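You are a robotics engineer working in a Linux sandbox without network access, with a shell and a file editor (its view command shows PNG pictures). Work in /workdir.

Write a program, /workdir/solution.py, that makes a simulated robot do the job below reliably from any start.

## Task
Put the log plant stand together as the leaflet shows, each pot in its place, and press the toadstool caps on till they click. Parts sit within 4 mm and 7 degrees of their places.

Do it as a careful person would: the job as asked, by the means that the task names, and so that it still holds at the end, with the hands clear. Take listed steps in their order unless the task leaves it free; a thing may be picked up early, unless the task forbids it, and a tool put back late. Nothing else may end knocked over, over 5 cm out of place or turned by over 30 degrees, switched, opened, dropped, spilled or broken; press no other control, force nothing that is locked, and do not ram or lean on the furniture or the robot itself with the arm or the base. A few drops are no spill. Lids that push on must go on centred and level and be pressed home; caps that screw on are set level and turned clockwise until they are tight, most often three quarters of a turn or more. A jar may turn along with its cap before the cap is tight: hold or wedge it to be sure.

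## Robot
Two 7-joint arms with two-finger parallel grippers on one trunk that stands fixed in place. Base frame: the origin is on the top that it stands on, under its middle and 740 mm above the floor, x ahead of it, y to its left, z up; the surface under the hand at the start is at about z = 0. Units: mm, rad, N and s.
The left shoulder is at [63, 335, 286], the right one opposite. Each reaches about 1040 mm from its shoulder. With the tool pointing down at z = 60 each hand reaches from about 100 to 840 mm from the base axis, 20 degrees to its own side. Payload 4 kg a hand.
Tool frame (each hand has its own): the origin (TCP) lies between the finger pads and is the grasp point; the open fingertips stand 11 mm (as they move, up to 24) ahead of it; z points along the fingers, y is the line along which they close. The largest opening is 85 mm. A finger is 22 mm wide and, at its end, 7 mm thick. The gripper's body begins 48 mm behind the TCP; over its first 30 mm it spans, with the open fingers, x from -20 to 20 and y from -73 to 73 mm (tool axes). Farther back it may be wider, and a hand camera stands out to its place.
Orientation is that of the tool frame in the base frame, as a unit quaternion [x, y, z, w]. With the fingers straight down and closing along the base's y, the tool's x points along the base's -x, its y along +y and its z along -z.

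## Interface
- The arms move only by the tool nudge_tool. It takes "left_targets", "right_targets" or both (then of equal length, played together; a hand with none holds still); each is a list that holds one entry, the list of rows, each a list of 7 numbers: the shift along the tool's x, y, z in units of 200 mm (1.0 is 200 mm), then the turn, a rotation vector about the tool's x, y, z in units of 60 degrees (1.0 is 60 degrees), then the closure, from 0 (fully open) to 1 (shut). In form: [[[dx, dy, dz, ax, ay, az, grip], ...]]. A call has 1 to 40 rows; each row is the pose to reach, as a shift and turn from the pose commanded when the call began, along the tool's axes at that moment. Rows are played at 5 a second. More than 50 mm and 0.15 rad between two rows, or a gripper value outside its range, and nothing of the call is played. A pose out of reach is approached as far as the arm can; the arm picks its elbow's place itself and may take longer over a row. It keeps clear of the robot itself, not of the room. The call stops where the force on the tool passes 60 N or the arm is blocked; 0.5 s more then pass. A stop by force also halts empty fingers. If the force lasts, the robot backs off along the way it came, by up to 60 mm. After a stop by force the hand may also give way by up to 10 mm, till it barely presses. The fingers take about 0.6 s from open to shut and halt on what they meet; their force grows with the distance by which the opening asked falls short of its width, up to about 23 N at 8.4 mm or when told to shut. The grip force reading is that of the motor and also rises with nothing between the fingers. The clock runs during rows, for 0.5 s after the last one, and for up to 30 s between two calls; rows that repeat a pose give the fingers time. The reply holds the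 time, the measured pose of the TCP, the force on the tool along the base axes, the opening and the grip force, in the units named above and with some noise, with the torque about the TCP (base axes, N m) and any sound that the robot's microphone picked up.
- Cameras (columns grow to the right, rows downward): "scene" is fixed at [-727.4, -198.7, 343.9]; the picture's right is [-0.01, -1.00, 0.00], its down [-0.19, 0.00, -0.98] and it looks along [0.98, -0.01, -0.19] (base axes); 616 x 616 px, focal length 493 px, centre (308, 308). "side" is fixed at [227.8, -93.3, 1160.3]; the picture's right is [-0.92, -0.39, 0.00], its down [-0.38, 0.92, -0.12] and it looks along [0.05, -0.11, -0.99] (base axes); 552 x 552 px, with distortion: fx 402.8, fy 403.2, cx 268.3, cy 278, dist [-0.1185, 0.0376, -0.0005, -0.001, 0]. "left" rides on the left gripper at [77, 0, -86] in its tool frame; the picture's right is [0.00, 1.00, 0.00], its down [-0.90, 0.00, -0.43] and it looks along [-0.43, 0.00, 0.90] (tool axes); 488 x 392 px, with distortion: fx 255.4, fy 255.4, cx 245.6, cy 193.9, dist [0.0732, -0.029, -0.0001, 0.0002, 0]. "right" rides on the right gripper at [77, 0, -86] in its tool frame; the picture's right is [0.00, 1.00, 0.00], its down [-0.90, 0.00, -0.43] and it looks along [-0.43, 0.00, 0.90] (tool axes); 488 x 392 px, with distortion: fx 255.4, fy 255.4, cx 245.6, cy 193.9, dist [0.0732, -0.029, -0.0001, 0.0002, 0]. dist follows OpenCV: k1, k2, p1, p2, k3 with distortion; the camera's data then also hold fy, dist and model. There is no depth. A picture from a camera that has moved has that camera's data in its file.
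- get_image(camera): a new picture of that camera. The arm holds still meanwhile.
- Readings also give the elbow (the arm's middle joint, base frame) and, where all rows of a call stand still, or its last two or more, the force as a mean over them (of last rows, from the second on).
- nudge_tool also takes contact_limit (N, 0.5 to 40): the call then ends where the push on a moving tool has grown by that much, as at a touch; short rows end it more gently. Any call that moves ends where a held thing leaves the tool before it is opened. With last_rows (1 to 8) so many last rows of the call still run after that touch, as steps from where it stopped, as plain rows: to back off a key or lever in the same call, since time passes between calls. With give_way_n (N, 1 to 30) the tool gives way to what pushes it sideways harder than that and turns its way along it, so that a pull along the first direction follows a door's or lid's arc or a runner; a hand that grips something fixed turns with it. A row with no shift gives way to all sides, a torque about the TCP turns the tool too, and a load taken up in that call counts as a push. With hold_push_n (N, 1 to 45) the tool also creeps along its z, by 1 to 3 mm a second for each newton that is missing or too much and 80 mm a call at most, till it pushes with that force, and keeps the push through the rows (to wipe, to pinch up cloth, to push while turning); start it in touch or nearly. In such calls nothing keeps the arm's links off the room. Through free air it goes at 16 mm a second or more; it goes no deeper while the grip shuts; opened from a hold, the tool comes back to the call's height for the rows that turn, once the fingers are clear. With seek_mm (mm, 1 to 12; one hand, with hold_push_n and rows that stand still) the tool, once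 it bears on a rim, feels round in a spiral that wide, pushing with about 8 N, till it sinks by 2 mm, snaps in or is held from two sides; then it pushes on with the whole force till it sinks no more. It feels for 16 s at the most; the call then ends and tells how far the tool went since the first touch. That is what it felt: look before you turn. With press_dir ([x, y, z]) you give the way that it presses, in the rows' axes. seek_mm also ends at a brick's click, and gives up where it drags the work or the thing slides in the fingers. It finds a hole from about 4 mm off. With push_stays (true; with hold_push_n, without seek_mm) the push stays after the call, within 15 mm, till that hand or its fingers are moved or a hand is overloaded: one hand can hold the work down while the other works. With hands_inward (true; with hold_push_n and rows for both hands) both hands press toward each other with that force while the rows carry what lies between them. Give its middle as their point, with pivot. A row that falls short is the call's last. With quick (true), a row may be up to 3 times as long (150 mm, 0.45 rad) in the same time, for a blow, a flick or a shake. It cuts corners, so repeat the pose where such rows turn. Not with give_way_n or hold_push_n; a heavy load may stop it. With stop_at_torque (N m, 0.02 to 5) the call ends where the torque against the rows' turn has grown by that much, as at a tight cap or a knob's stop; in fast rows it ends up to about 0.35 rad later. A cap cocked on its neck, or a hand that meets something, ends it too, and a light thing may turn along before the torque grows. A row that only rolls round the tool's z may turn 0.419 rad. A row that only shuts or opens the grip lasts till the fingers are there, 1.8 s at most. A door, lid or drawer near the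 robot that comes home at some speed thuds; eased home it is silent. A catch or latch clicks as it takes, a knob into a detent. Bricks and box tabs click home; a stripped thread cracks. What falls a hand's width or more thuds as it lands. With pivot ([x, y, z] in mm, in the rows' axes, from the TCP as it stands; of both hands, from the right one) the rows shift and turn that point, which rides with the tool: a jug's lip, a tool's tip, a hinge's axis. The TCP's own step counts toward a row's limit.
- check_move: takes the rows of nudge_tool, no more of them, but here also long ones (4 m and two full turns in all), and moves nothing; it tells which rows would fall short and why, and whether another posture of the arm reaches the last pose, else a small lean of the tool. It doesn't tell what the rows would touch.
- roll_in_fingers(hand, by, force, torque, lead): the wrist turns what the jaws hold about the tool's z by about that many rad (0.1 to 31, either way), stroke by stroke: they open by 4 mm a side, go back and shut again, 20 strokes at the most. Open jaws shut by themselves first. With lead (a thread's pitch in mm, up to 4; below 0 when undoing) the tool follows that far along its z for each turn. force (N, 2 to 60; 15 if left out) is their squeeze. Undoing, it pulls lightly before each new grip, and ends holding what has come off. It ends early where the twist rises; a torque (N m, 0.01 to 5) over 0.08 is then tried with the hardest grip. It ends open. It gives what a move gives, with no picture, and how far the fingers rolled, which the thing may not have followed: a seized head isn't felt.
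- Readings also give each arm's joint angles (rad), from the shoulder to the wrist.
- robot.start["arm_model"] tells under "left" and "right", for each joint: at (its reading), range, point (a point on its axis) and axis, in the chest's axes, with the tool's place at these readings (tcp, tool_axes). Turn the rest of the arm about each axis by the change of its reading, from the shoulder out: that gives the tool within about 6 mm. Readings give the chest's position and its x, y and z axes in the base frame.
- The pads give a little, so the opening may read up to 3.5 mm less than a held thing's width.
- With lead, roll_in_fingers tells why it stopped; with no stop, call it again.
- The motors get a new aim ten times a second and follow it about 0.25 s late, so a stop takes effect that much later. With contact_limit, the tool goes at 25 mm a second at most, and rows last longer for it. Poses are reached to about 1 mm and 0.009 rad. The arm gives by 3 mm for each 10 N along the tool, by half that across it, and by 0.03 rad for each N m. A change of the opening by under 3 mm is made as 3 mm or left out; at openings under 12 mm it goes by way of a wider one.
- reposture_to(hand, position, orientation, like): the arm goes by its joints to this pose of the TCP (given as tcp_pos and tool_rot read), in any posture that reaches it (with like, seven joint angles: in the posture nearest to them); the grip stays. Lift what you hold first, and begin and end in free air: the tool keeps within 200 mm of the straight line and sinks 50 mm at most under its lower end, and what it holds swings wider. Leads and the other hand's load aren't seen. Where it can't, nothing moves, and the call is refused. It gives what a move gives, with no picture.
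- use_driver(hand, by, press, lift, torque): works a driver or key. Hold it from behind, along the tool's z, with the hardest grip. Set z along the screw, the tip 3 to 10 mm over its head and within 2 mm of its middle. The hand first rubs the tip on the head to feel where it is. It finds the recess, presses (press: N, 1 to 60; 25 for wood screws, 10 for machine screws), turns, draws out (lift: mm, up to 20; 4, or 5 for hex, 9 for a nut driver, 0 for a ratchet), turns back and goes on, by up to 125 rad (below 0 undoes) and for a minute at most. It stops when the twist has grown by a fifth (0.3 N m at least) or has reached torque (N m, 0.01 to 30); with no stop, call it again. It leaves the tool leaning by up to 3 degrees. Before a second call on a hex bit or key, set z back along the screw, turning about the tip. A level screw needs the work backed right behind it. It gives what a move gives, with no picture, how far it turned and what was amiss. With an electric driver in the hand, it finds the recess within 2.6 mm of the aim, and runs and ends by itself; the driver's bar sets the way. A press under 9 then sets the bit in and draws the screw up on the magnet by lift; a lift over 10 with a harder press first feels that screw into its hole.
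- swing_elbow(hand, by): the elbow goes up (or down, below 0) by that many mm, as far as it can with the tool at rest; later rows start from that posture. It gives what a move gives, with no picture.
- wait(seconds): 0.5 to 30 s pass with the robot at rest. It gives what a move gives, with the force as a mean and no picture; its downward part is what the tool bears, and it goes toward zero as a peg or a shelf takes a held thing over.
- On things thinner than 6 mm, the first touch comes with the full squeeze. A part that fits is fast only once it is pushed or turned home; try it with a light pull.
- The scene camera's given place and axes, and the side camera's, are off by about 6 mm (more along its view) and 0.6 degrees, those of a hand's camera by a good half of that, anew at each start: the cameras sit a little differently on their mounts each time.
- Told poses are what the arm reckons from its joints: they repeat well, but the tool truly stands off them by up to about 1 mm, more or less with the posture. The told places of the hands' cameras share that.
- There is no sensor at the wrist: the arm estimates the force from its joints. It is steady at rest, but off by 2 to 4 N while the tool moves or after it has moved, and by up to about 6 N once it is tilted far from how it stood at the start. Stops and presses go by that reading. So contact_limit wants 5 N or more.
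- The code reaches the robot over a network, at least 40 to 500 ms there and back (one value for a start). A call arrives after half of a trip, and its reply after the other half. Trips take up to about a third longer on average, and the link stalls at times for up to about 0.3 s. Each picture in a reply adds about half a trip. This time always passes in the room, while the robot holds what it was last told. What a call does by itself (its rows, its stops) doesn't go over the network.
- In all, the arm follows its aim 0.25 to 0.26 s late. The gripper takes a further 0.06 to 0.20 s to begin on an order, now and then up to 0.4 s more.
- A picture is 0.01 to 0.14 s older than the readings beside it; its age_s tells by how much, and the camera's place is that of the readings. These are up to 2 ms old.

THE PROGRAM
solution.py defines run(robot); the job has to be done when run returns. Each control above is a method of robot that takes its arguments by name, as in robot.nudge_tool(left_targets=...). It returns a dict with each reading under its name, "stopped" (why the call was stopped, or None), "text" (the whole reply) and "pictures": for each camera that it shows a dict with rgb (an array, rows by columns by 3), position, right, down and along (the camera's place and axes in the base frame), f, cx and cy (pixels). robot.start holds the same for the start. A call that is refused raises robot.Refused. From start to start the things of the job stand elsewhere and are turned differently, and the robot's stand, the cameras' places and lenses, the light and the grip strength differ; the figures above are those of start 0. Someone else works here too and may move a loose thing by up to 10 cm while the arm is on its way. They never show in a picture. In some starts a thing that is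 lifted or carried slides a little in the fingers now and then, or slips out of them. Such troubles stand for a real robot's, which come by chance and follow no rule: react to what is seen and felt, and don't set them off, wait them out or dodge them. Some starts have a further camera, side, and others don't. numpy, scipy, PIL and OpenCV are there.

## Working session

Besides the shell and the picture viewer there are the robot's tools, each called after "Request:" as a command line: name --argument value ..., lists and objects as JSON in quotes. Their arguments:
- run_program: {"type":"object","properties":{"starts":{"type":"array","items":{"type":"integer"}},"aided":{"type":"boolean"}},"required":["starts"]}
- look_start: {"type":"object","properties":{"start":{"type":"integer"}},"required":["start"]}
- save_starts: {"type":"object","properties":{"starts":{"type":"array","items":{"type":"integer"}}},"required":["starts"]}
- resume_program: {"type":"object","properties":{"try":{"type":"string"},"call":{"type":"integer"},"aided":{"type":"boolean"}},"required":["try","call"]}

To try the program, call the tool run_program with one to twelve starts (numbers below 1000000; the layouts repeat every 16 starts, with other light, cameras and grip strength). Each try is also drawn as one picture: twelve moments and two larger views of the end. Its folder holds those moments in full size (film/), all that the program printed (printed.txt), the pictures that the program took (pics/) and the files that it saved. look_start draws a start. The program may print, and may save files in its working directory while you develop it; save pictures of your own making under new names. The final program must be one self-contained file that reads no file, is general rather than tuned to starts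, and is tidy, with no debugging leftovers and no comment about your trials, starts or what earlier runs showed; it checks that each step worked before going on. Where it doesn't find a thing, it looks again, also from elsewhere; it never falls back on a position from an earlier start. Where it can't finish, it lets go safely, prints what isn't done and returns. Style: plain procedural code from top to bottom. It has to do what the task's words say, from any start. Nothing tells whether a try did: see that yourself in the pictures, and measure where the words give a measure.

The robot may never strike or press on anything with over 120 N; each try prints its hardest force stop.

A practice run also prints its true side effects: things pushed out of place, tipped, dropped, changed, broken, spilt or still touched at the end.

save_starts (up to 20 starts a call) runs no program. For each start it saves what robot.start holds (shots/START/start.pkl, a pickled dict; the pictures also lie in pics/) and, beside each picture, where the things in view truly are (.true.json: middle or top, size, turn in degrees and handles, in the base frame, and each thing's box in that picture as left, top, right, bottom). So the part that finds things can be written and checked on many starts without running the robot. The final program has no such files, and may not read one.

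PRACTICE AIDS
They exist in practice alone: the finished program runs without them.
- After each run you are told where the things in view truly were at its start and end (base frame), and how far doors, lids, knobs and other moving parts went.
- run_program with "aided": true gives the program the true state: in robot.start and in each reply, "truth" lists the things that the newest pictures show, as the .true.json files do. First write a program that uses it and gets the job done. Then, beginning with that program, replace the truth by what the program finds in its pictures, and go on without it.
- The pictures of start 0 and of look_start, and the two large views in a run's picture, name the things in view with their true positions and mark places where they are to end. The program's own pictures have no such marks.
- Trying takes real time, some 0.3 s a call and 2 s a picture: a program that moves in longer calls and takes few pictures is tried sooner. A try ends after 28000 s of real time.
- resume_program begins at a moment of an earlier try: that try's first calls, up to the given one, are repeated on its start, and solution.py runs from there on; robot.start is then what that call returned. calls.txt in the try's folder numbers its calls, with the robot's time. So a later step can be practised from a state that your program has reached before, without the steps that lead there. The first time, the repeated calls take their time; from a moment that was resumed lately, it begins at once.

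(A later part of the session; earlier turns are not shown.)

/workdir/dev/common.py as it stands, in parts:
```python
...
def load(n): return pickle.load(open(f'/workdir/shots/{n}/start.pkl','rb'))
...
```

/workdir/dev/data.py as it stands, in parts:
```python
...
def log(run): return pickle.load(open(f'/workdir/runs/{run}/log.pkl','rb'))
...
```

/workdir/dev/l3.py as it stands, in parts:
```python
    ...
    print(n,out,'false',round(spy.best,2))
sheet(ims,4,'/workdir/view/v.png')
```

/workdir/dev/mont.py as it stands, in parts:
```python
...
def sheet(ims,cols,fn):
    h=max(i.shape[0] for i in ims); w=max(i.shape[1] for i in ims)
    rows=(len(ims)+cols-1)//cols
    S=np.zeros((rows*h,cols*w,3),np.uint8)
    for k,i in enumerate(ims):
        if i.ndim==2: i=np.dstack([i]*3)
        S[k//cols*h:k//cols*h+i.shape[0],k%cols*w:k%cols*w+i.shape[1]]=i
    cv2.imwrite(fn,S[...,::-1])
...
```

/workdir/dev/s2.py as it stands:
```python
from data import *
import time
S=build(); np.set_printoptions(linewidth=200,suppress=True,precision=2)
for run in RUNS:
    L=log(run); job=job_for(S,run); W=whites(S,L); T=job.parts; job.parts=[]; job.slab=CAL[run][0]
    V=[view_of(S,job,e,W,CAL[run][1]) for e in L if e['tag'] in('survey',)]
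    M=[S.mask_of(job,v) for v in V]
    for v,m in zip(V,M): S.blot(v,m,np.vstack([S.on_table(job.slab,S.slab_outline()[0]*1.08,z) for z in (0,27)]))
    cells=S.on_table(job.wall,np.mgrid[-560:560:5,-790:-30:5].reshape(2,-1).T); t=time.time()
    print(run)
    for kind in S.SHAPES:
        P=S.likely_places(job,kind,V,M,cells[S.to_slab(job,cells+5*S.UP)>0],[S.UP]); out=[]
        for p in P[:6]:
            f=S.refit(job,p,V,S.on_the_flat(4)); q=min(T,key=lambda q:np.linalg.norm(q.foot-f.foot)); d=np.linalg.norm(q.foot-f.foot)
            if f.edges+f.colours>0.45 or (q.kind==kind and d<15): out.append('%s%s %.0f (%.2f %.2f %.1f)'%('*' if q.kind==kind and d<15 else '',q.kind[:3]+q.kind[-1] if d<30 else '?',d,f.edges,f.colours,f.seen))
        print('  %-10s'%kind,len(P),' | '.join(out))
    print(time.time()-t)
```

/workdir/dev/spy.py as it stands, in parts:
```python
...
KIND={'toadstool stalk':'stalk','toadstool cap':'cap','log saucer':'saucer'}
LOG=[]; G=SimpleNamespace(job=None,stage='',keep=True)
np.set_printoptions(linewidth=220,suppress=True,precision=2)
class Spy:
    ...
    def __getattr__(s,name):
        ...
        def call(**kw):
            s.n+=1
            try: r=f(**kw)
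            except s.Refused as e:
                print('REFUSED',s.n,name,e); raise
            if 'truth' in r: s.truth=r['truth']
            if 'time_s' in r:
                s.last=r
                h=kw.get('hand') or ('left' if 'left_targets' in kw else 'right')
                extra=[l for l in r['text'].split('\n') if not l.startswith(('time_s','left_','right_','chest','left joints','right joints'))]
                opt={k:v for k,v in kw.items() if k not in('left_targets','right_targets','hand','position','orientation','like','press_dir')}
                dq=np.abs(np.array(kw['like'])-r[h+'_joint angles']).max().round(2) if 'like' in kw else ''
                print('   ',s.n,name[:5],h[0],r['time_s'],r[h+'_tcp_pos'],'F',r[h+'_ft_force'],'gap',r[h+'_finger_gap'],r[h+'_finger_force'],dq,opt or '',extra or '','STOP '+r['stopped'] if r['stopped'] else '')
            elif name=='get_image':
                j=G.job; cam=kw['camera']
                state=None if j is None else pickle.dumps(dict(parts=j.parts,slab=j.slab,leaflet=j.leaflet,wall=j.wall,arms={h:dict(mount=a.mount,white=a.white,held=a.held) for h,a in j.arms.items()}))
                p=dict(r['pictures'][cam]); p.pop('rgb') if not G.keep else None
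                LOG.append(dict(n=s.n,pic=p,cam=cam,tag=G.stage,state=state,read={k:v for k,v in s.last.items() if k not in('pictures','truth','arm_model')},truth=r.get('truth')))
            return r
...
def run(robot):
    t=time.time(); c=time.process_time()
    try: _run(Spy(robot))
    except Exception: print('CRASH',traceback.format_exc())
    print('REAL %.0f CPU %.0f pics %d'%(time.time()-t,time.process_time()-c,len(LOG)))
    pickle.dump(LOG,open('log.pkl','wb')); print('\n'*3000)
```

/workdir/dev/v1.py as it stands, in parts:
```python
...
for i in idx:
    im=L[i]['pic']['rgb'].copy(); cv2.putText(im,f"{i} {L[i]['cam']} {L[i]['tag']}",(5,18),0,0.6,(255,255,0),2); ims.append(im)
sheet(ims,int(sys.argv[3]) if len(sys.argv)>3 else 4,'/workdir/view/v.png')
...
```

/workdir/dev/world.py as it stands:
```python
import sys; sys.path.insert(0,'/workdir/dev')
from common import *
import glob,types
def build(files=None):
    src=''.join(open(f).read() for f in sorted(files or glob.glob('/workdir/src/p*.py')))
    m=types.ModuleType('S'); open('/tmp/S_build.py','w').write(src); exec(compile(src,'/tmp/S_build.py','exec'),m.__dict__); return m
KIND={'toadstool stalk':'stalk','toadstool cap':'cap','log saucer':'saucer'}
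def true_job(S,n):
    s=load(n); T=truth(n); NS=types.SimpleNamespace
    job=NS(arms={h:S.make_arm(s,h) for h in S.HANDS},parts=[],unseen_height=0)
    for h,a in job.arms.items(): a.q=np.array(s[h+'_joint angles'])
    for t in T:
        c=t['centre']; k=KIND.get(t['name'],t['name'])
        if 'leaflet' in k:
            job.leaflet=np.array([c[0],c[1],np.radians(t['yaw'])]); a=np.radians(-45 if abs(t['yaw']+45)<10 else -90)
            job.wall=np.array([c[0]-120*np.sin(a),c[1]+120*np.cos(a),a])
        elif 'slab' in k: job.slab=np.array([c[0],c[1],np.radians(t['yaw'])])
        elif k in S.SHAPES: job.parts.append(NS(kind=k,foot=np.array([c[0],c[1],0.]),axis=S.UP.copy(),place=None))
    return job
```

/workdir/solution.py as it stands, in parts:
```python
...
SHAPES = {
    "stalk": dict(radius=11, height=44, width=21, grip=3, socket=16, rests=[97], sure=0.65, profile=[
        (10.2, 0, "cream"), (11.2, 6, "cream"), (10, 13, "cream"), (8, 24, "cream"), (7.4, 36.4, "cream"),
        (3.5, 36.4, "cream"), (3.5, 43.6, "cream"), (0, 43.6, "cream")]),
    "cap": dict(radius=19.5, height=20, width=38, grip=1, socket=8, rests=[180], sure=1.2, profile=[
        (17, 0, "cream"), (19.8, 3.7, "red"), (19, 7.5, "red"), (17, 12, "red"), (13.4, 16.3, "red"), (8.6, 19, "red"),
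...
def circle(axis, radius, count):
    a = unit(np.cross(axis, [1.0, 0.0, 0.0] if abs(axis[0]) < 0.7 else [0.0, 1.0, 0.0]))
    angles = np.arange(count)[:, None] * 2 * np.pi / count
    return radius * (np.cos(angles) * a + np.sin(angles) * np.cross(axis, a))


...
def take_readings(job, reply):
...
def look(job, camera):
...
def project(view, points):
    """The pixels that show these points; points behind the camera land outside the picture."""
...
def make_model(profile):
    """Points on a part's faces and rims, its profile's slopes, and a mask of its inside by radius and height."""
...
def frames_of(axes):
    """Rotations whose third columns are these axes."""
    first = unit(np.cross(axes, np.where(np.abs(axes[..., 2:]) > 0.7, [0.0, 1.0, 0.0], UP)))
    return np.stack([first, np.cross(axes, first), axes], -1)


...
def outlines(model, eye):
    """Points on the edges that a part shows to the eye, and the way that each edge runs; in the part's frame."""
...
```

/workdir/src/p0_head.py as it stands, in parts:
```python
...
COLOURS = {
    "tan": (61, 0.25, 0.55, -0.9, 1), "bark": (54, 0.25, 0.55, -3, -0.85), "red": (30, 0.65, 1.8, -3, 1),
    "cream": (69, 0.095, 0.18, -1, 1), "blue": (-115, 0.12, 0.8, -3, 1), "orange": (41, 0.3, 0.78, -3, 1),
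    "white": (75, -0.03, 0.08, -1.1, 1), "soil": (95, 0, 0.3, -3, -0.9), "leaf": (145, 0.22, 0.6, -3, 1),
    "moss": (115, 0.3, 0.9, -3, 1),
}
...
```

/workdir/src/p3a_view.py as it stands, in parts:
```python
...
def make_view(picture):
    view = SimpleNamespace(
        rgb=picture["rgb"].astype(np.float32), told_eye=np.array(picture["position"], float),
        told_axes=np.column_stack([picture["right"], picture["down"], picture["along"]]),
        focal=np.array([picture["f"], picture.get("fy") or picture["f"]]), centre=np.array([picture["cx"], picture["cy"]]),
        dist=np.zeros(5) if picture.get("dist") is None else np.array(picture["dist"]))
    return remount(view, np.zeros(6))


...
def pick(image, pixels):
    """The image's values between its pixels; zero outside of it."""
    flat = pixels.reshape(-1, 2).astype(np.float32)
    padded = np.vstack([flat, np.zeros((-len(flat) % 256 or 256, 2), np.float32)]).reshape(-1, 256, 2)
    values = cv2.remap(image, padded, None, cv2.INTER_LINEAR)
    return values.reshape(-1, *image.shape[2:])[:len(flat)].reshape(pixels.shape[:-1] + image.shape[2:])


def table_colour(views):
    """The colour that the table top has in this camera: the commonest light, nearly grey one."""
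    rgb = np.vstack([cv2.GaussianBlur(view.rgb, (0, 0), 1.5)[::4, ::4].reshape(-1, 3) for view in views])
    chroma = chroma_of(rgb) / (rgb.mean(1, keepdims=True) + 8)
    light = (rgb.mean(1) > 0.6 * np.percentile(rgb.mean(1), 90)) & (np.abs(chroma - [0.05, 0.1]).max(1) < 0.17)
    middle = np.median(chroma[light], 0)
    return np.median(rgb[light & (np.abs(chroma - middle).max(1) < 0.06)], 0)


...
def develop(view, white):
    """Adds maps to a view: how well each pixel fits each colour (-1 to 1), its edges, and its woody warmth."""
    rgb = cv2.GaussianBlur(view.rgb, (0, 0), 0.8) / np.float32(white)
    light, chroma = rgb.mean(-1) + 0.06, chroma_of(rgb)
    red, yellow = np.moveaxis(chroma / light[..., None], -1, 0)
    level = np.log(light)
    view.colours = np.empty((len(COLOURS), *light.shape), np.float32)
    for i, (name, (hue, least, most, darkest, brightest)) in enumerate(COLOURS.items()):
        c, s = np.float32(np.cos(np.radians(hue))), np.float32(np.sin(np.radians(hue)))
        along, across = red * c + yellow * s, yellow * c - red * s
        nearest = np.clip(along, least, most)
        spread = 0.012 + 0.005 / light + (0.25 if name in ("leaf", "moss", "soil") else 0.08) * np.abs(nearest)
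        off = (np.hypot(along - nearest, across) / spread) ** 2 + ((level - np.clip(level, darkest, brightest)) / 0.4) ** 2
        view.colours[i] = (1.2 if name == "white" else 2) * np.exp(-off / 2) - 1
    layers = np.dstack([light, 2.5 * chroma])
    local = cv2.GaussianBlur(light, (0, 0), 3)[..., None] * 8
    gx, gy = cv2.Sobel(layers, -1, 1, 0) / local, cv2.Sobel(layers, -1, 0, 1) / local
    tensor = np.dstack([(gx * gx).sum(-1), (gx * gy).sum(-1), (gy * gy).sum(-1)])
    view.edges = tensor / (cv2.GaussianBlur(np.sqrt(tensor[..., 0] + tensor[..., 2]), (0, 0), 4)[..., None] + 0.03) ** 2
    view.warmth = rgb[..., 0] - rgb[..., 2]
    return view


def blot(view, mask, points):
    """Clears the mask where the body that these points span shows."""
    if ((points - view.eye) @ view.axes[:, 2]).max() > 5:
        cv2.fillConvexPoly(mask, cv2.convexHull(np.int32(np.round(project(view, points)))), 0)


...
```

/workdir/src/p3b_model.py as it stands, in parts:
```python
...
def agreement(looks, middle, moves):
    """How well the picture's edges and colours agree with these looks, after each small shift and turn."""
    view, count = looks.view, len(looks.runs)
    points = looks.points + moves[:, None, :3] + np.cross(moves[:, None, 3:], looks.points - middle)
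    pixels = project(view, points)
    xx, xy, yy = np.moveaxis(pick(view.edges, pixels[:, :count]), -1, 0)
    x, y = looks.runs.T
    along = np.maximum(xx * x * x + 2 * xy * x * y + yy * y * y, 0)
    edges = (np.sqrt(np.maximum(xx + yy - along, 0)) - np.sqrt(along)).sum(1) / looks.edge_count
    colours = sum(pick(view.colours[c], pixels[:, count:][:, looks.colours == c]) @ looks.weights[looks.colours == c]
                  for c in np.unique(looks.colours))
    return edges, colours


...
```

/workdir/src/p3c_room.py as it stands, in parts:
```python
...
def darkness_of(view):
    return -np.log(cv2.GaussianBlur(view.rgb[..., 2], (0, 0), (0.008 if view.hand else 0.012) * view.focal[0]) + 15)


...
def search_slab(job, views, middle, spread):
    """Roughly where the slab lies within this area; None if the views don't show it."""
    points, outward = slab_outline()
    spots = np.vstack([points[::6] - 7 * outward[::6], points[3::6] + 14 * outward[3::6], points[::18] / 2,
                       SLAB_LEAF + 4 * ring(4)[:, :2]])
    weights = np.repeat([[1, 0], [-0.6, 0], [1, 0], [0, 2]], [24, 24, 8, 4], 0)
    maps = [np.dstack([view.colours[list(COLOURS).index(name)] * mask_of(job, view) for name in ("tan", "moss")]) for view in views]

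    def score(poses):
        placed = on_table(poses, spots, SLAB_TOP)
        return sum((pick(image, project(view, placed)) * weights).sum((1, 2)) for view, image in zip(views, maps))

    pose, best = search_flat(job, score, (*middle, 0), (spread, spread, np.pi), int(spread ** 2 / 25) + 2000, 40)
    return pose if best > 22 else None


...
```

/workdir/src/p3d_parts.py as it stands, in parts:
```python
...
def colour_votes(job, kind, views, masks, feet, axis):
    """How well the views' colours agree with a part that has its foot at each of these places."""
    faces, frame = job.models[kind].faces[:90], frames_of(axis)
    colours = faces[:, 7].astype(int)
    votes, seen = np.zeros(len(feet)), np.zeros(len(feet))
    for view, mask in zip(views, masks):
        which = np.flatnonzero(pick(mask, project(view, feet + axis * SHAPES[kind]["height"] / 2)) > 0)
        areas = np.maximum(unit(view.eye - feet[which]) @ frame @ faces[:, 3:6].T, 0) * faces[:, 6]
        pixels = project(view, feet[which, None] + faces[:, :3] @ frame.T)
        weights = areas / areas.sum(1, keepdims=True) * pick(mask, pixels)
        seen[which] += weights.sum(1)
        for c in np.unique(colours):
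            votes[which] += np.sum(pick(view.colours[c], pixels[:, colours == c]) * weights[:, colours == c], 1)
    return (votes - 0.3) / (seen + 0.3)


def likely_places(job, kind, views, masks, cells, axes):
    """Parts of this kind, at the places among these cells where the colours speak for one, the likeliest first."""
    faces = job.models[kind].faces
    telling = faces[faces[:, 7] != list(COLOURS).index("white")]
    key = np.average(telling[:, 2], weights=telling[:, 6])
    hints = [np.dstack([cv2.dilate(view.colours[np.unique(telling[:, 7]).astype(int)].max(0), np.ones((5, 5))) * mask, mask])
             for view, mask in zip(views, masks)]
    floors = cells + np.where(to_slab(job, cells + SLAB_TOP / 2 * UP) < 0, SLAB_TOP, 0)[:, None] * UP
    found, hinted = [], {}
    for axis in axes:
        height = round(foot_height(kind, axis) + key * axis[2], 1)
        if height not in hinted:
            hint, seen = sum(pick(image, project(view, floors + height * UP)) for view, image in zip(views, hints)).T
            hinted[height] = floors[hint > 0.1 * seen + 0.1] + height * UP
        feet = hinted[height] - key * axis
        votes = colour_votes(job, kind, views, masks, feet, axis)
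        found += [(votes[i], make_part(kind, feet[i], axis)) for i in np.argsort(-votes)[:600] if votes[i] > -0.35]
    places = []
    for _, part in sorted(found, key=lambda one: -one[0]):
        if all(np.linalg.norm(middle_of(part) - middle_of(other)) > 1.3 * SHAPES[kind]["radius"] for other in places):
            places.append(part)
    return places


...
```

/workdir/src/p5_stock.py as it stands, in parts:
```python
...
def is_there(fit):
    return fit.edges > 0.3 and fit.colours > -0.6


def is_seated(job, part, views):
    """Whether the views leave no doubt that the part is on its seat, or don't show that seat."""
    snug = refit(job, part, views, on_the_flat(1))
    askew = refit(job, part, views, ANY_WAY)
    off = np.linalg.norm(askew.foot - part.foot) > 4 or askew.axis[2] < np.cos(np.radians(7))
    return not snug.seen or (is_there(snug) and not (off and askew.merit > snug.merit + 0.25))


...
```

```bash
cd /workdir && ls runs/010_start0/pics | head -8 && python - <<'EOF'
def sub(path, old, new):
    s=open(path).read(); assert s.count(old)==1,(path,old,s.count(old)); open(path,'w').write(s.replace(old,new))
sub('src/p3a_view.py','rgb=picture["rgb"].astype(np.float32), told_eye','rgb=picture["rgb"], told_eye')
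sub('src/p3a_view.py','cv2.GaussianBlur(view.rgb, (0, 0), 1.5)[::4, ::4].reshape(-1, 3)','blurred(view.rgb, 1.5)[::4, ::4].reshape(-1, 3)')
sub('src/p3a_view.py','def table_colour(views):','def blurred(image, width):\n    return cv2.GaussianBlur(np.float32(image), (0, 0), width)\n\n\ndef table_colour(views):')
sub('src/p3a_view.py','rgb = cv2.GaussianBlur(view.rgb, (0, 0), 0.8) /','rgb = blurred(view.rgb, 0.8) /')
sub('src/p3a_view.py','how well each pixel fits each colour (-1 to 1), its','how well each pixel fits each colour, its')
sub('src/p3a_view.py','*light.shape), np.float32)','*light.shape), np.uint8)')
sub('src/p3a_view.py','view.colours[i] = (1.2 if name == "white" else 2) * np.exp(-off / 2) - 1','view.colours[i] = (120 if name == "white" else 200) * np.exp(-off / 2) + 0.5')
sub('src/p3a_view.py','local = cv2.GaussianBlur(light, (0, 0), 3)[..., None] * 8','local = blurred(light, 3)[..., None] * 8')
sub('src/p3a_view.py','(cv2.GaussianBlur(np.sqrt(tensor[..., 0] + tensor[..., 2]), (0, 0), 4)[..., None]','(blurred(np.sqrt(tensor[..., 0] + tensor[..., 2]), 4)[..., None]')
sub('src/p3a_view.py','def blot(view, mask, points):','def vote(fits):\n    """Values of a colour map as votes for that colour, from -1 to 1."""\n    return np.float32(fits) / 100 - 1\n\n\ndef blot(view, mask, points):')
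sub('src/p3b_model.py','sum(pick(view.colours[c], pixels[:, count:][:, looks.colours == c]) @','sum(vote(pick(view.colours[c], pixels[:, count:][:, looks.colours == c])) @')
sub('src/p3c_room.py','cv2.GaussianBlur(view.rgb[..., 2], (0, 0), (0.008','blurred(view.rgb[..., 2], (0.008')
sub('src/p3c_room.py','view.colours[list(COLOURS).index(name)] * mask_of','vote(view.colours[list(COLOURS).index(name)]) * mask_of')
sub('src/p3d_parts.py','np.sum(pick(view.colours[c], pixels[:, colours == c]) *','np.sum(vote(pick(view.colours[c], pixels[:, colours == c])) *')
sub('src/p3d_parts.py','cv2.dilate(view.colours[np.unique(telling[:, 7]).astype(int)].max(0), np.ones((5, 5))) * mask','vote(cv2.dilate(view.colours[np.unique(telling[:, 7]).astype(int)].max(0), np.ones((5, 5)))) * mask')
sub('src/p5_stock.py','''    return not snug.seen or (is_there(snug) and not (off and askew.merit > snug.merit + 0.25))''','''    return not snug.seen or (is_there(snug) and not (off and snug.seen > 1.5 and askew.merit > snug.merit + 0.25))''')
sub('dev/spy.py','keep=True','keep=False')
sub('dev/spy.py',"LOG.append(dict(n=s.n,","LOG.append(dict(n=s.n,sum=int(r['pictures'][cam]['rgb'].sum()),")
sub('dev/spy.py',"print('REAL %.0f CPU %.0f pics %d'%(time.time()-t,time.process_time()-c,len(LOG)))","import resource; print('REAL %.0f CPU %.0f pics %d MB %d'%(time.time()-t,time.process_time()-c,len(LOG),resource.getrusage(0).ru_maxrss/1024))")
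sub('dev/spy.py',"if not l.startswith(('time_s',","if not l.startswith(('stopped','time_s',")
sub('dev/spy.py',"'STOP '+r['stopped'] if","'STOP '+r['stopped'].replace('the force on the tool changed by as much as was asked','contact')[:90].split('; the commanded')[0] if")
EOF
python - <<'EOF'
import pickle,cv2,numpy as np,glob
L=pickle.load(open('/workdir/runs/010_start0/log.pkl','rb'))
F=sorted(glob.glob('/workdir/runs/010_start0/pics/*.png')); print(len(L),len(F),F[:6],[e['n'] for e in L[:6]], L[5]['pic']['rgb'].dtype)
for e in L[3:6]:
    f=glob.glob('/workdir/runs/010_start0/pics/%03d_*.png'%e['n']); print(f, f and np.abs(cv2.imread(f[0])[...,::-1].astype(int)-e['pic']['rgb']).max())
EOF
cd dev && python s2.py 2>&1 | head -24
```

```text
000_left.json
000_left.png
000_right.json
000_right.png
000_scene.json
000_scene.png
000_side.json
000_side.png
144 148 ['/workdir/runs/010_start0/pics/000_left.png', '/workdir/runs/010_start0/pics/000_right.png', '/workdir/runs/010_start0/pics/000_scene.png', '/workdir/runs/010_start0/pics/000_side.png', '/workdir/runs/010_start0/pics/001_scene.png', '/workdir/runs/010_start0/pics/002_right.png'] [1, 2, 3, 5, 12, 14] uint8
[] []
[] []
[] []
Traceback (most recent call last):
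  File "/workdir/dev/s2.py", line 6, in <module>
    V=[view_of(S,job,e,W,CAL[run][1]) for e in L if e['tag'] in('survey',)]
       ~~~~~~~^^^^^^^^^^^^^^^^^^^^^^^
  File "/workdir/dev/data.py", line 35, in view_of
    v=S.make_view(e['pic']); S.take_readings(job,e['read']); a=job.arms[e['cam']]; v.told_eye=a.position+a.rot@S.CAMERA_AT
                             ~~~~~~~~~~~~~~~^^^^^^^^^^^^^^^
  File "/tmp/S_build.py", line 374, in take_readings
    job.clicks += any(line.startswith("heard") and "snap" in line for line in reply["text"].splitlines())
    ^^^^^^^^^^
AttributeError: 'types.SimpleNamespace' object has no attribute 'clicks'
```

```bash
cd /workdir && sed -i 's/parts=\[\],unseen_height=0)/parts=[],floor=45,wall_doubt=0.01,clicks=0,unease=0)/; s/axis=S.UP.copy(),place=None/axis=S.UP.copy(),step=None/' dev/world.py && cat > dev/rp.py <<'EOF'
"""replay of logs written by dev/spy.py"""
import sys; sys.path.insert(0,'/workdir/dev')
from world import *
import time
NS=types.SimpleNamespace
np.set_printoptions(linewidth=220,suppress=True,precision=2)
def rlog(run):
    L=pickle.load(open(f'/workdir/runs/{run}/log.pkl','rb'))
    for i,e in enumerate(L): e['file']=f"/workdir/runs/{run}/pics/{i+1:03d}_{e['cam']}.png"; e['pic'].pop('rgb',None); e['run']=run
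    return L
def rgb_of(e): return np.ascontiguousarray(cv2.imread(e['file'])[...,::-1])
def new_job(S,run):
    n=int(run.split('start')[1].split('_')[0])%16
    job=true_job(S,n); job.random=np.random.default_rng(0)
    if not hasattr(S,'_models'): S._models={k:S.make_model(v['profile']) for k,v in S.SHAPES.items()}
    job.models=S._models; return job
def restore(S,job,e):
    st=pickle.loads(e['state']); job.parts,job.slab,job.leaflet,job.wall=st['parts'],st['slab'],st['leaflet'],st['wall']
    for h,a in job.arms.items(): a.__dict__.update(st['arms'][h])
    S.take_readings(job,e['read'])
def view_at(S,job,e,like=None):
    restore(S,job,e)
    if like is not None:
        st=pickle.loads(like['state'])
        for h,a in job.arms.items(): a.mount,a.white=st['arms'][h]['mount'],st['arms'][h]['white']
    job.robot=NS(get_image=lambda camera:dict(pictures={camera:dict(e['pic'],rgb=rgb_of(e))}))
    return S.look(job,e['cam'])
def draw(S,job,im,v,p,col=(0,255,255),Z=1):
    fr=S.frames_of(p.axis); pts,_=S.outlines(job.models[p.kind],(v.eye-p.foot)@fr)
    for q in (S.project(v,pts@fr.T+p.foot)+0.5)*Z-0.5:
        if np.abs(q).max()<3000: cv2.circle(im,tuple(np.int32(q*16)),8*Z,col,-1,cv2.LINE_AA,4)
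EOF
cat > dev/v2.py <<'EOF'
from rp import *
L=rlog(sys.argv[1]); ims=[]
for i in eval(sys.argv[2]):
    im=rgb_of(L[i]); cv2.putText(im,f"{i} {L[i]['cam']} {L[i]['tag']}",(5,18),0,0.6,(255,255,0),2); ims.append(im)
sheet(ims,int(sys.argv[3]) if len(sys.argv)>3 else 3,'/workdir/view/v.png')
EOF
cat > dev/sum.py <<'EOF'
"""summary of runs: python dev/sum.py 011"""
import sys,glob,re,pickle,numpy as np
sys.path.insert(0,'/workdir/dev')
for d in sorted(glob.glob('/workdir/runs/%s_*'%sys.argv[1]),key=lambda d:int(re.findall(r'start(\d+)',d)[0])):
    T=open(d+'/printed.txt').read(); lines=[l for l in T.split('\n') if l]
    calls=open(d+'/calls.txt').read().strip().split('\n')
    print(d.split('/')[-1],calls[-1].split(' s ')[0],'seeks',T.count('seek_mm'),'snaps',T.count('heard: snap'),'set_down',T.count('>> set_down'),'|',*[l for l in lines if l.startswith(('REAL','Not done','The plant'))])
    pic=''
    for l in lines:
        if l.startswith('>>'): pic=l
        if l.startswith(('Setback','CRASH','REFUSED')) or ('STOP' in l and 'contact' not in l.split('STOP')[1] and 'sank' not in l): print('      ',pic[3:],'::',l.strip()[:200])
EOF
python - <<'EOF'
import pickle,cv2,numpy as np
L=pickle.load(open('/workdir/runs/010_start0/log.pkl','rb'))
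for i in (3,50,143): print(np.abs(cv2.imread('/workdir/runs/010_start0/pics/%03d_%s.png'%(i+1,L[i]['cam']))[...,::-1].astype(int)-L[i]['pic']['rgb']).max())
EOF
cd dev && python s2.py 2>&1 | head -22; cd .. && cat src/p*.py dev/spy.py > solution.py && python dev/sum.py 010
```

```text
009_start0
  stalk      5 *stak 2 (0.68 0.62 3.0) | *stak 1 (0.53 0.55 3.0) | *stak 1 (0.66 0.62 3.0) | *stak 2 (0.68 0.61 3.0) | *stak 1 (0.52 0.56 3.0)
  cap        2 *capp 1 (1.46 0.60 3.0) | *capp 1 (1.42 0.63 3.0)
  short log  17 *shog 1 (1.25 0.74 2.0) | medg 1 (0.93 0.60 3.0) | talg 0 (0.83 0.38 2.7) | saur 11 (0.36 0.43 2.8) | saur 11 (0.36 0.37 3.0) | saur 13 (0.43 0.43 2.0)
  medium log 16 *medg 1 (1.33 0.75 3.0) | talg 1 (1.08 0.54 3.0) | talg 11 (0.59 0.49 3.0) | ? 367 (0.00 0.62 1.0) | ? 360 (-0.03 0.52 1.0)
  tall log   9 *talg 1 (1.44 0.70 3.0) | ? 359 (-0.02 0.55 0.9) | medg 1 (0.90 0.15 3.0) | ? 354 (-0.01 0.52 0.9)
  saucer     7 *saur 0 (1.15 0.84 3.0) | *saur 0 (1.14 0.85 2.7) | *saur 1 (1.11 0.86 2.0)
  blue pot   2 *blut 0 (0.87 0.43 2.8) | whit 0 (0.95 0.02 1.0)
  white pot  16 *whit 0 (0.95 0.28 1.0)
  orange pot 2 *orat 1 (0.97 0.41 3.0) | whit 0 (0.95 0.02 1.0)
2.274549961090088
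009_start1
  stalk      6 *stak 0 (0.62 0.64 3.0) | *stak 0 (0.53 0.43 3.0) | *stak 0 (0.61 0.64 3.0) | *stak 0 (0.52 0.43 3.0) | *stak 1 (0.62 0.66 2.6) | *stak 1 (0.52 0.43 3.0)
  cap        3 *capp 1 (1.42 0.56 3.0) | *capp 1 (1.40 0.54 2.0) | *capp 1 (1.41 0.57 3.0)
  short log  19 *shog 1 (1.21 0.70 2.0) | saur 18 (0.20 0.37 3.0) | medg 0 (0.88 0.43 3.0) | saur 13 (0.25 0.36 2.7) | talg 1 (0.83 0.30 2.0) | saur 7 (0.27 0.27 2.8)
  medium log 16 *medg 0 (1.32 0.74 2.8) | talg 1 (1.00 0.56 2.0) | *medg 1 (1.30 0.73 2.8) | talg 15 (0.39 0.23 2.0) | talg 5 (0.69 0.53 2.0)
  tall log   5 *talg 1 (1.40 0.78 2.0) | medg 0 (0.94 0.19 2.4) | *talg 3 (0.74 0.64 2.0)
  saucer     7 *saur 1 (1.04 0.82 3.0) | *saur 1 (0.98 0.77 2.7) | *saur 2 (1.00 0.72 3.0)
  blue pot   2 *blut 2 (0.81 0.28 3.0)
  white pot  5 *whit 1 (0.61 0.20 3.0)
  orange pot 2 *orat 0 (0.87 0.39 3.0)
2.5986785888671875
010_start0 449 713.5 seeks 1 snaps 2 set_down 0 | The plant stand is put together. REAL 796 CPU 40 pics 144
       seat 0 left pic 27 :: 105 nudge l 214.2 [249.5, -112.4, 64.6] F [0.8, -1.5, 1.2] gap 21.3 22.3  {'contact_limit': 6} ["stopped in row 8 (left hand): the force on the tool changed by as much as was asked; the commanded pose
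       seat 1 left pic 35 :: 129 nudge l 251.0 [349.0, -231.0, 56.2] F [-0.5, 0.0, 2.3] gap 21.9 22.6  {'contact_limit': 6} ["stopped in row 9 (left hand): the force on the tool changed by as much as was asked; the commanded pose
       seat 2 left pic 43 :: 151 nudge l 279.1 [250.8, -113.5, 93.6] F [0.0, -1.3, 1.1] gap 38.3 22.9  {'contact_limit': 6} ["stopped in row 7 (left hand): the force on the tool changed by as much as was asked; the commanded pose
       seat 2 left pic 43 :: 152 nudge l 280.9 [250.7, -113.7, 93.7] F [0.2, -1.3, 0.7] gap 38.3 23.5  {'contact_limit': 10} ["stopped in row 5 (left hand): the force on the tool changed by as much as was asked; the commanded pos
       seat 3 left pic 53 :: 188 nudge l 331.8 [348.7, -235.1, 88.0] F [0.6, -1.0, 1.2] gap 38.3 22.4  {'contact_limit': 6} ["stopped in row 7 (left hand): the force on the tool changed by as much as was asked; the commanded pose
       seat 4 right pic 62 :: 224 nudge r 382.6 [298.0, -184.6, 67.0] F [-2.3, 0.9, 3.9] gap 35.1 22.7  {'contact_limit': 6} ["stopped in row 9 (right hand): the force on the tool changed by as much as was asked; the commanded pos
       seat 4 right pic 62 :: 225 nudge r 384.4 [298.0, -184.6, 67.0] F [-2.5, 0.4, 3.3] gap 35.1 23.4  {'contact_limit': 14} ["stopped in row 3 (right hand): the force on the tool changed by as much as was asked; the commanded po
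       seat 5 right pic 70 :: 246 nudge r 414.0 [382.3, -171.2, 97.7] F [-1.8, -1.9, 1.3] gap 34.0 22.5  {'contact_limit': 6} ["stopped in row 9 (right hand): the force on the tool changed by as much as was asked; the commanded po
       seat 5 right pic 70 :: Setback: the medium log doesn't seem to sit on its seat
       seat 6 left pic 89 :: 303 nudge l 509.2 [323.6, -96.6, 130.3] F [-0.6, -0.1, 1.6] gap 33.5 22.6  {'contact_limit': 6} ["stopped in row 9 (left hand): the force on the tool changed by as much as was asked; the commanded pos
       seat 7 left pic 97 :: 328 nudge l 546.9 [293.9, -183.0, 90.9] F [-0.6, -1.1, 0.4] gap 57.5 22.6  {'contact_limit': 6} ["stopped in row 7 (left hand): the force on the tool changed by as much as was asked; the commanded pos
       seat 8 right pic 105 :: 351 nudge r 578.7 [382.4, -167.6, 125.2] F [-0.7, -0.1, 4.0] gap 57.2 22.6  {'contact_limit': 6} ["stopped in row 7 (right hand): the force on the tool changed by as much as was asked; the commanded p
       seat 9 right pic 113 :: 374 nudge r 610.6 [322.6, -96.2, 159.7] F [-1.4, 0.4, 1.8] gap 58.1 22.7  {'contact_limit': 6} ["stopped in row 7 (right hand): the force on the tool changed by as much as was asked; the commanded pos
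       seat 10 right pic 121 :: 395 nudge r 637.2 [291.5, -183.8, 125.5] F [-3.5, 0.4, 0.9] gap 43.5 22.9  {'contact_limit': 6} ["stopped in row 7 (right hand): the force on the tool changed by as much as was asked; the commanded po
       seat 10 right pic 121 :: 396 nudge r 639.0 [291.8, -183.5, 125.4] F [-2.9, 0.4, 0.8] gap 43.5 22.6  {'contact_limit': 14} ["stopped in row 3 (right hand): the force on the tool changed by as much as was asked; the commanded p
       seat 11 right pic 129 :: 415 nudge r 664.4 [382.4, -169.0, 160.6] F [-1.0, 0.3, 1.3] gap 43.2 23.4  {'contact_limit': 6} ["stopped in row 7 (right hand): the force on the tool changed by as much as was asked; the commanded po
       seat 12 right pic 137 :: 435 nudge r 689.8 [322.3, -96.7, 196.0] F [-1.6, 0.6, -1.2] gap 43.2 22.5  {'contact_limit': 6} ["stopped in row 7 (right hand): the force on the tool changed by as much as was asked; the commanded po
010_start1 405 681.3 seeks 1 snaps 2 set_down 0 | The plant stand is put together. REAL 748 CPU 34 pics 132
       seat 0 left pic 27 :: 98 nudge l 206.3 [301.5, -109.6, 56.2] F [-0.9, 0.0, 3.1] gap 22.1 44.2  {'contact_limit': 6} ["stopped in row 9 (left hand): the force on the tool changed by as much as was asked; the commanded pose 
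       seat 1 left pic 35 :: 121 nudge l 244.8 [278.7, -262.7, 54.8] F [0.2, 0.9, 2.9] gap 21.1 43.9  {'contact_limit': 6} ["stopped in row 9 (left hand): the force on the tool changed by as much as was asked; the commanded pose 
       seat 2 left pic 43 :: 144 nudge l 278.3 [296.9, -106.9, 89.2] F [-0.2, -0.2, 2.4] gap 38.4 43.4  {'contact_limit': 6} ["stopped in row 7 (left hand): the force on the tool changed by as much as was asked; the commanded pos
       seat 2 left pic 43 :: 145 nudge l 280.2 [297.0, -107.0, 89.2] F [-0.7, 0.0, 2.1] gap 38.4 43.6  {'contact_limit': 10} ["stopped in row 4 (left hand): the force on the tool changed by as much as was asked; the commanded pos
       press pic 47 :: 155 nudge l 293.5 [297.2, -107.2, 108.0] F [1.0, -1.4, 2.1] gap 0.0 34.1  {'contact_limit': 10} ['heard: snap', "stopped in row 6 (left hand): the force on the tool changed by as much as was asked; th
       seat 3 left pic 52 :: 176 nudge l 331.0 [281.2, -259.9, 96.5] F [0.8, -0.8, 2.1] gap 38.4 43.5  {'contact_limit': 6} ["stopped in row 7 (left hand): the force on the tool changed by as much as was asked; the commanded pose
       seat 3 left pic 52 :: 177 nudge l 332.9 [281.2, -259.9, 96.4] F [0.3, 0.6, 2.7] gap 38.4 43.2  {'contact_limit': 10} ["stopped in row 5 (left hand): the force on the tool changed by as much as was asked; the commanded pose
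       seat 4 left pic 61 :: 201 nudge l 368.6 [278.3, -187.6, 64.8] F [1.3, -0.5, 1.0] gap 36.0 43.4  {'contact_limit': 6} ["stopped in row 9 (left hand): the force on the tool changed by as much as was asked; the commanded pose
       seat 5 left pic 69 :: 224 nudge l 402.8 [353.0, -240.7, 96.0] F [-0.1, -0.7, 0.3] gap 33.7 42.9  {'contact_limit': 6} ["stopped in row 9 (left hand): the force on the tool changed by as much as was asked; the commanded pos
       seat 6 left pic 77 :: 245 nudge l 433.0 [361.4, -147.7, 131.0] F [-0.3, 0.8, 1.3] gap 33.7 43.6  {'contact_limit': 6} ["stopped in row 9 (left hand): the force on the tool changed by as much as was asked; the commanded pos
       seat 7 right pic 85 :: 270 nudge r 472.3 [281.0, -184.0, 92.3] F [2.5, 1.1, 0.1] gap 57.5 44.1  {'contact_limit': 6} ["stopped in row 7 (right hand): the force on the tool changed by as much as was asked; the commanded pose
       seat 8 left pic 93 :: 297 nudge l 518.1 [355.3, -238.0, 127.4] F [0.4, -0.7, 1.8] gap 56.8 43.7  {'contact_limit': 6} ["stopped in row 7 (left hand): the force on the tool changed by as much as was asked; the commanded pos
       seat 9 right pic 101 :: 321 nudge r 555.5 [360.8, -153.8, 163.0] F [0.7, 0.1, -0.7] gap 57.5 43.4  {'contact_limit': 6} ["stopped in row 7 (right hand): the force on the tool changed by as much as was asked; the commanded po
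       seat 9 right pic 101 :: 322 nudge r 557.4 [361.0, -154.2, 163.0] F [1.1, -2.0, -0.7] gap 57.5 43.3  {'contact_limit': 14} ["stopped in row 3 (right hand): the force on the tool changed by as much as was asked; the commanded 
       seat 10 left pic 109 :: 346 nudge l 591.5 [278.6, -190.0, 125.8] F [0.2, -0.3, 1.6] gap 43.9 43.8  {'contact_limit': 6} ["stopped in row 7 (left hand): the force on the tool changed by as much as was asked; the commanded pos
       seat 11 right pic 117 :: 370 nudge r 628.8 [354.9, -248.9, 163.0] F [1.7, -1.5, -0.2] gap 43.9 43.9  {'contact_limit': 6} ["stopped in row 7 (right hand): the force on the tool changed by as much as was asked; the commanded p
       seat 12 right pic 125 :: 393 nudge r 662.4 [360.6, -147.3, 196.0] F [3.1, -1.0, -0.1] gap 43.5 43.7  {'contact_limit': 6} ["stopped in row 7 (right hand): the force on the tool changed by as much as was asked; the commanded p[ WARN:0@0.039] global loadsave.cpp:275 findDecoder imread_('/workdir/runs/010_start0/pics/004_left.png'): can't open/read file: check file path/integrity
Traceback (most recent call last):
  File "<stdin>", line 3, in <module>
TypeError: 'NoneType' object is not subscriptable
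```

```bash
cd /workdir && ls runs/010_start0/pics | grep png | head -12 | tr '\n' ' '; python - <<'EOF'
import pickle,cv2,numpy as np,glob
L=pickle.load(open('/workdir/runs/010_start0/log.pkl','rb')); print([e['cam'] for e in L[:8]])
F=sorted(glob.glob('/workdir/runs/010_start0/pics/*.png'))[4:]
for i in (3,50,143): print(F[i],L[i]['cam'],np.abs(cv2.imread(F[i])[...,::-1].astype(int)-L[i]['pic']['rgb']).max())
EOF
```

```text
000_left.png 000_right.png 000_scene.png 000_side.png 001_scene.png 002_right.png 003_left.png 006_left.png 016_right.png 018_right.png 021_right.png 024_right.png ['scene', 'right', 'left', 'left', 'right', 'right', 'right', 'right']
/workdir/runs/010_start0/pics/006_left.png left 0
/workdir/runs/010_start0/pics/208_left.png left 0
/workdir/runs/010_start0/pics/499_right.png right 0
```

```bash
cd /workdir && python - <<'EOF'
s=open('dev/rp.py').read()
s=s.replace('''    for i,e in enumerate(L): e['file']=f"/workdir/runs/{run}/pics/{i+1:03d}_{e['cam']}.png"; e['pic'].pop('rgb',None); e['run']=run''','''    num=lambda f:int(f.split('/')[-1].split('_')[0])
    F=sorted([f for f in glob.glob(f'/workdir/runs/{run}/pics/*.png') if num(f)>0],key=num)[-len(L):]
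    for f,e in zip(F,L): e['file']=f; e['pic'].pop('rgb',None); e['run']=run''')
open('dev/rp.py','w').write(s)
EOF
```

```text
(no output)
```

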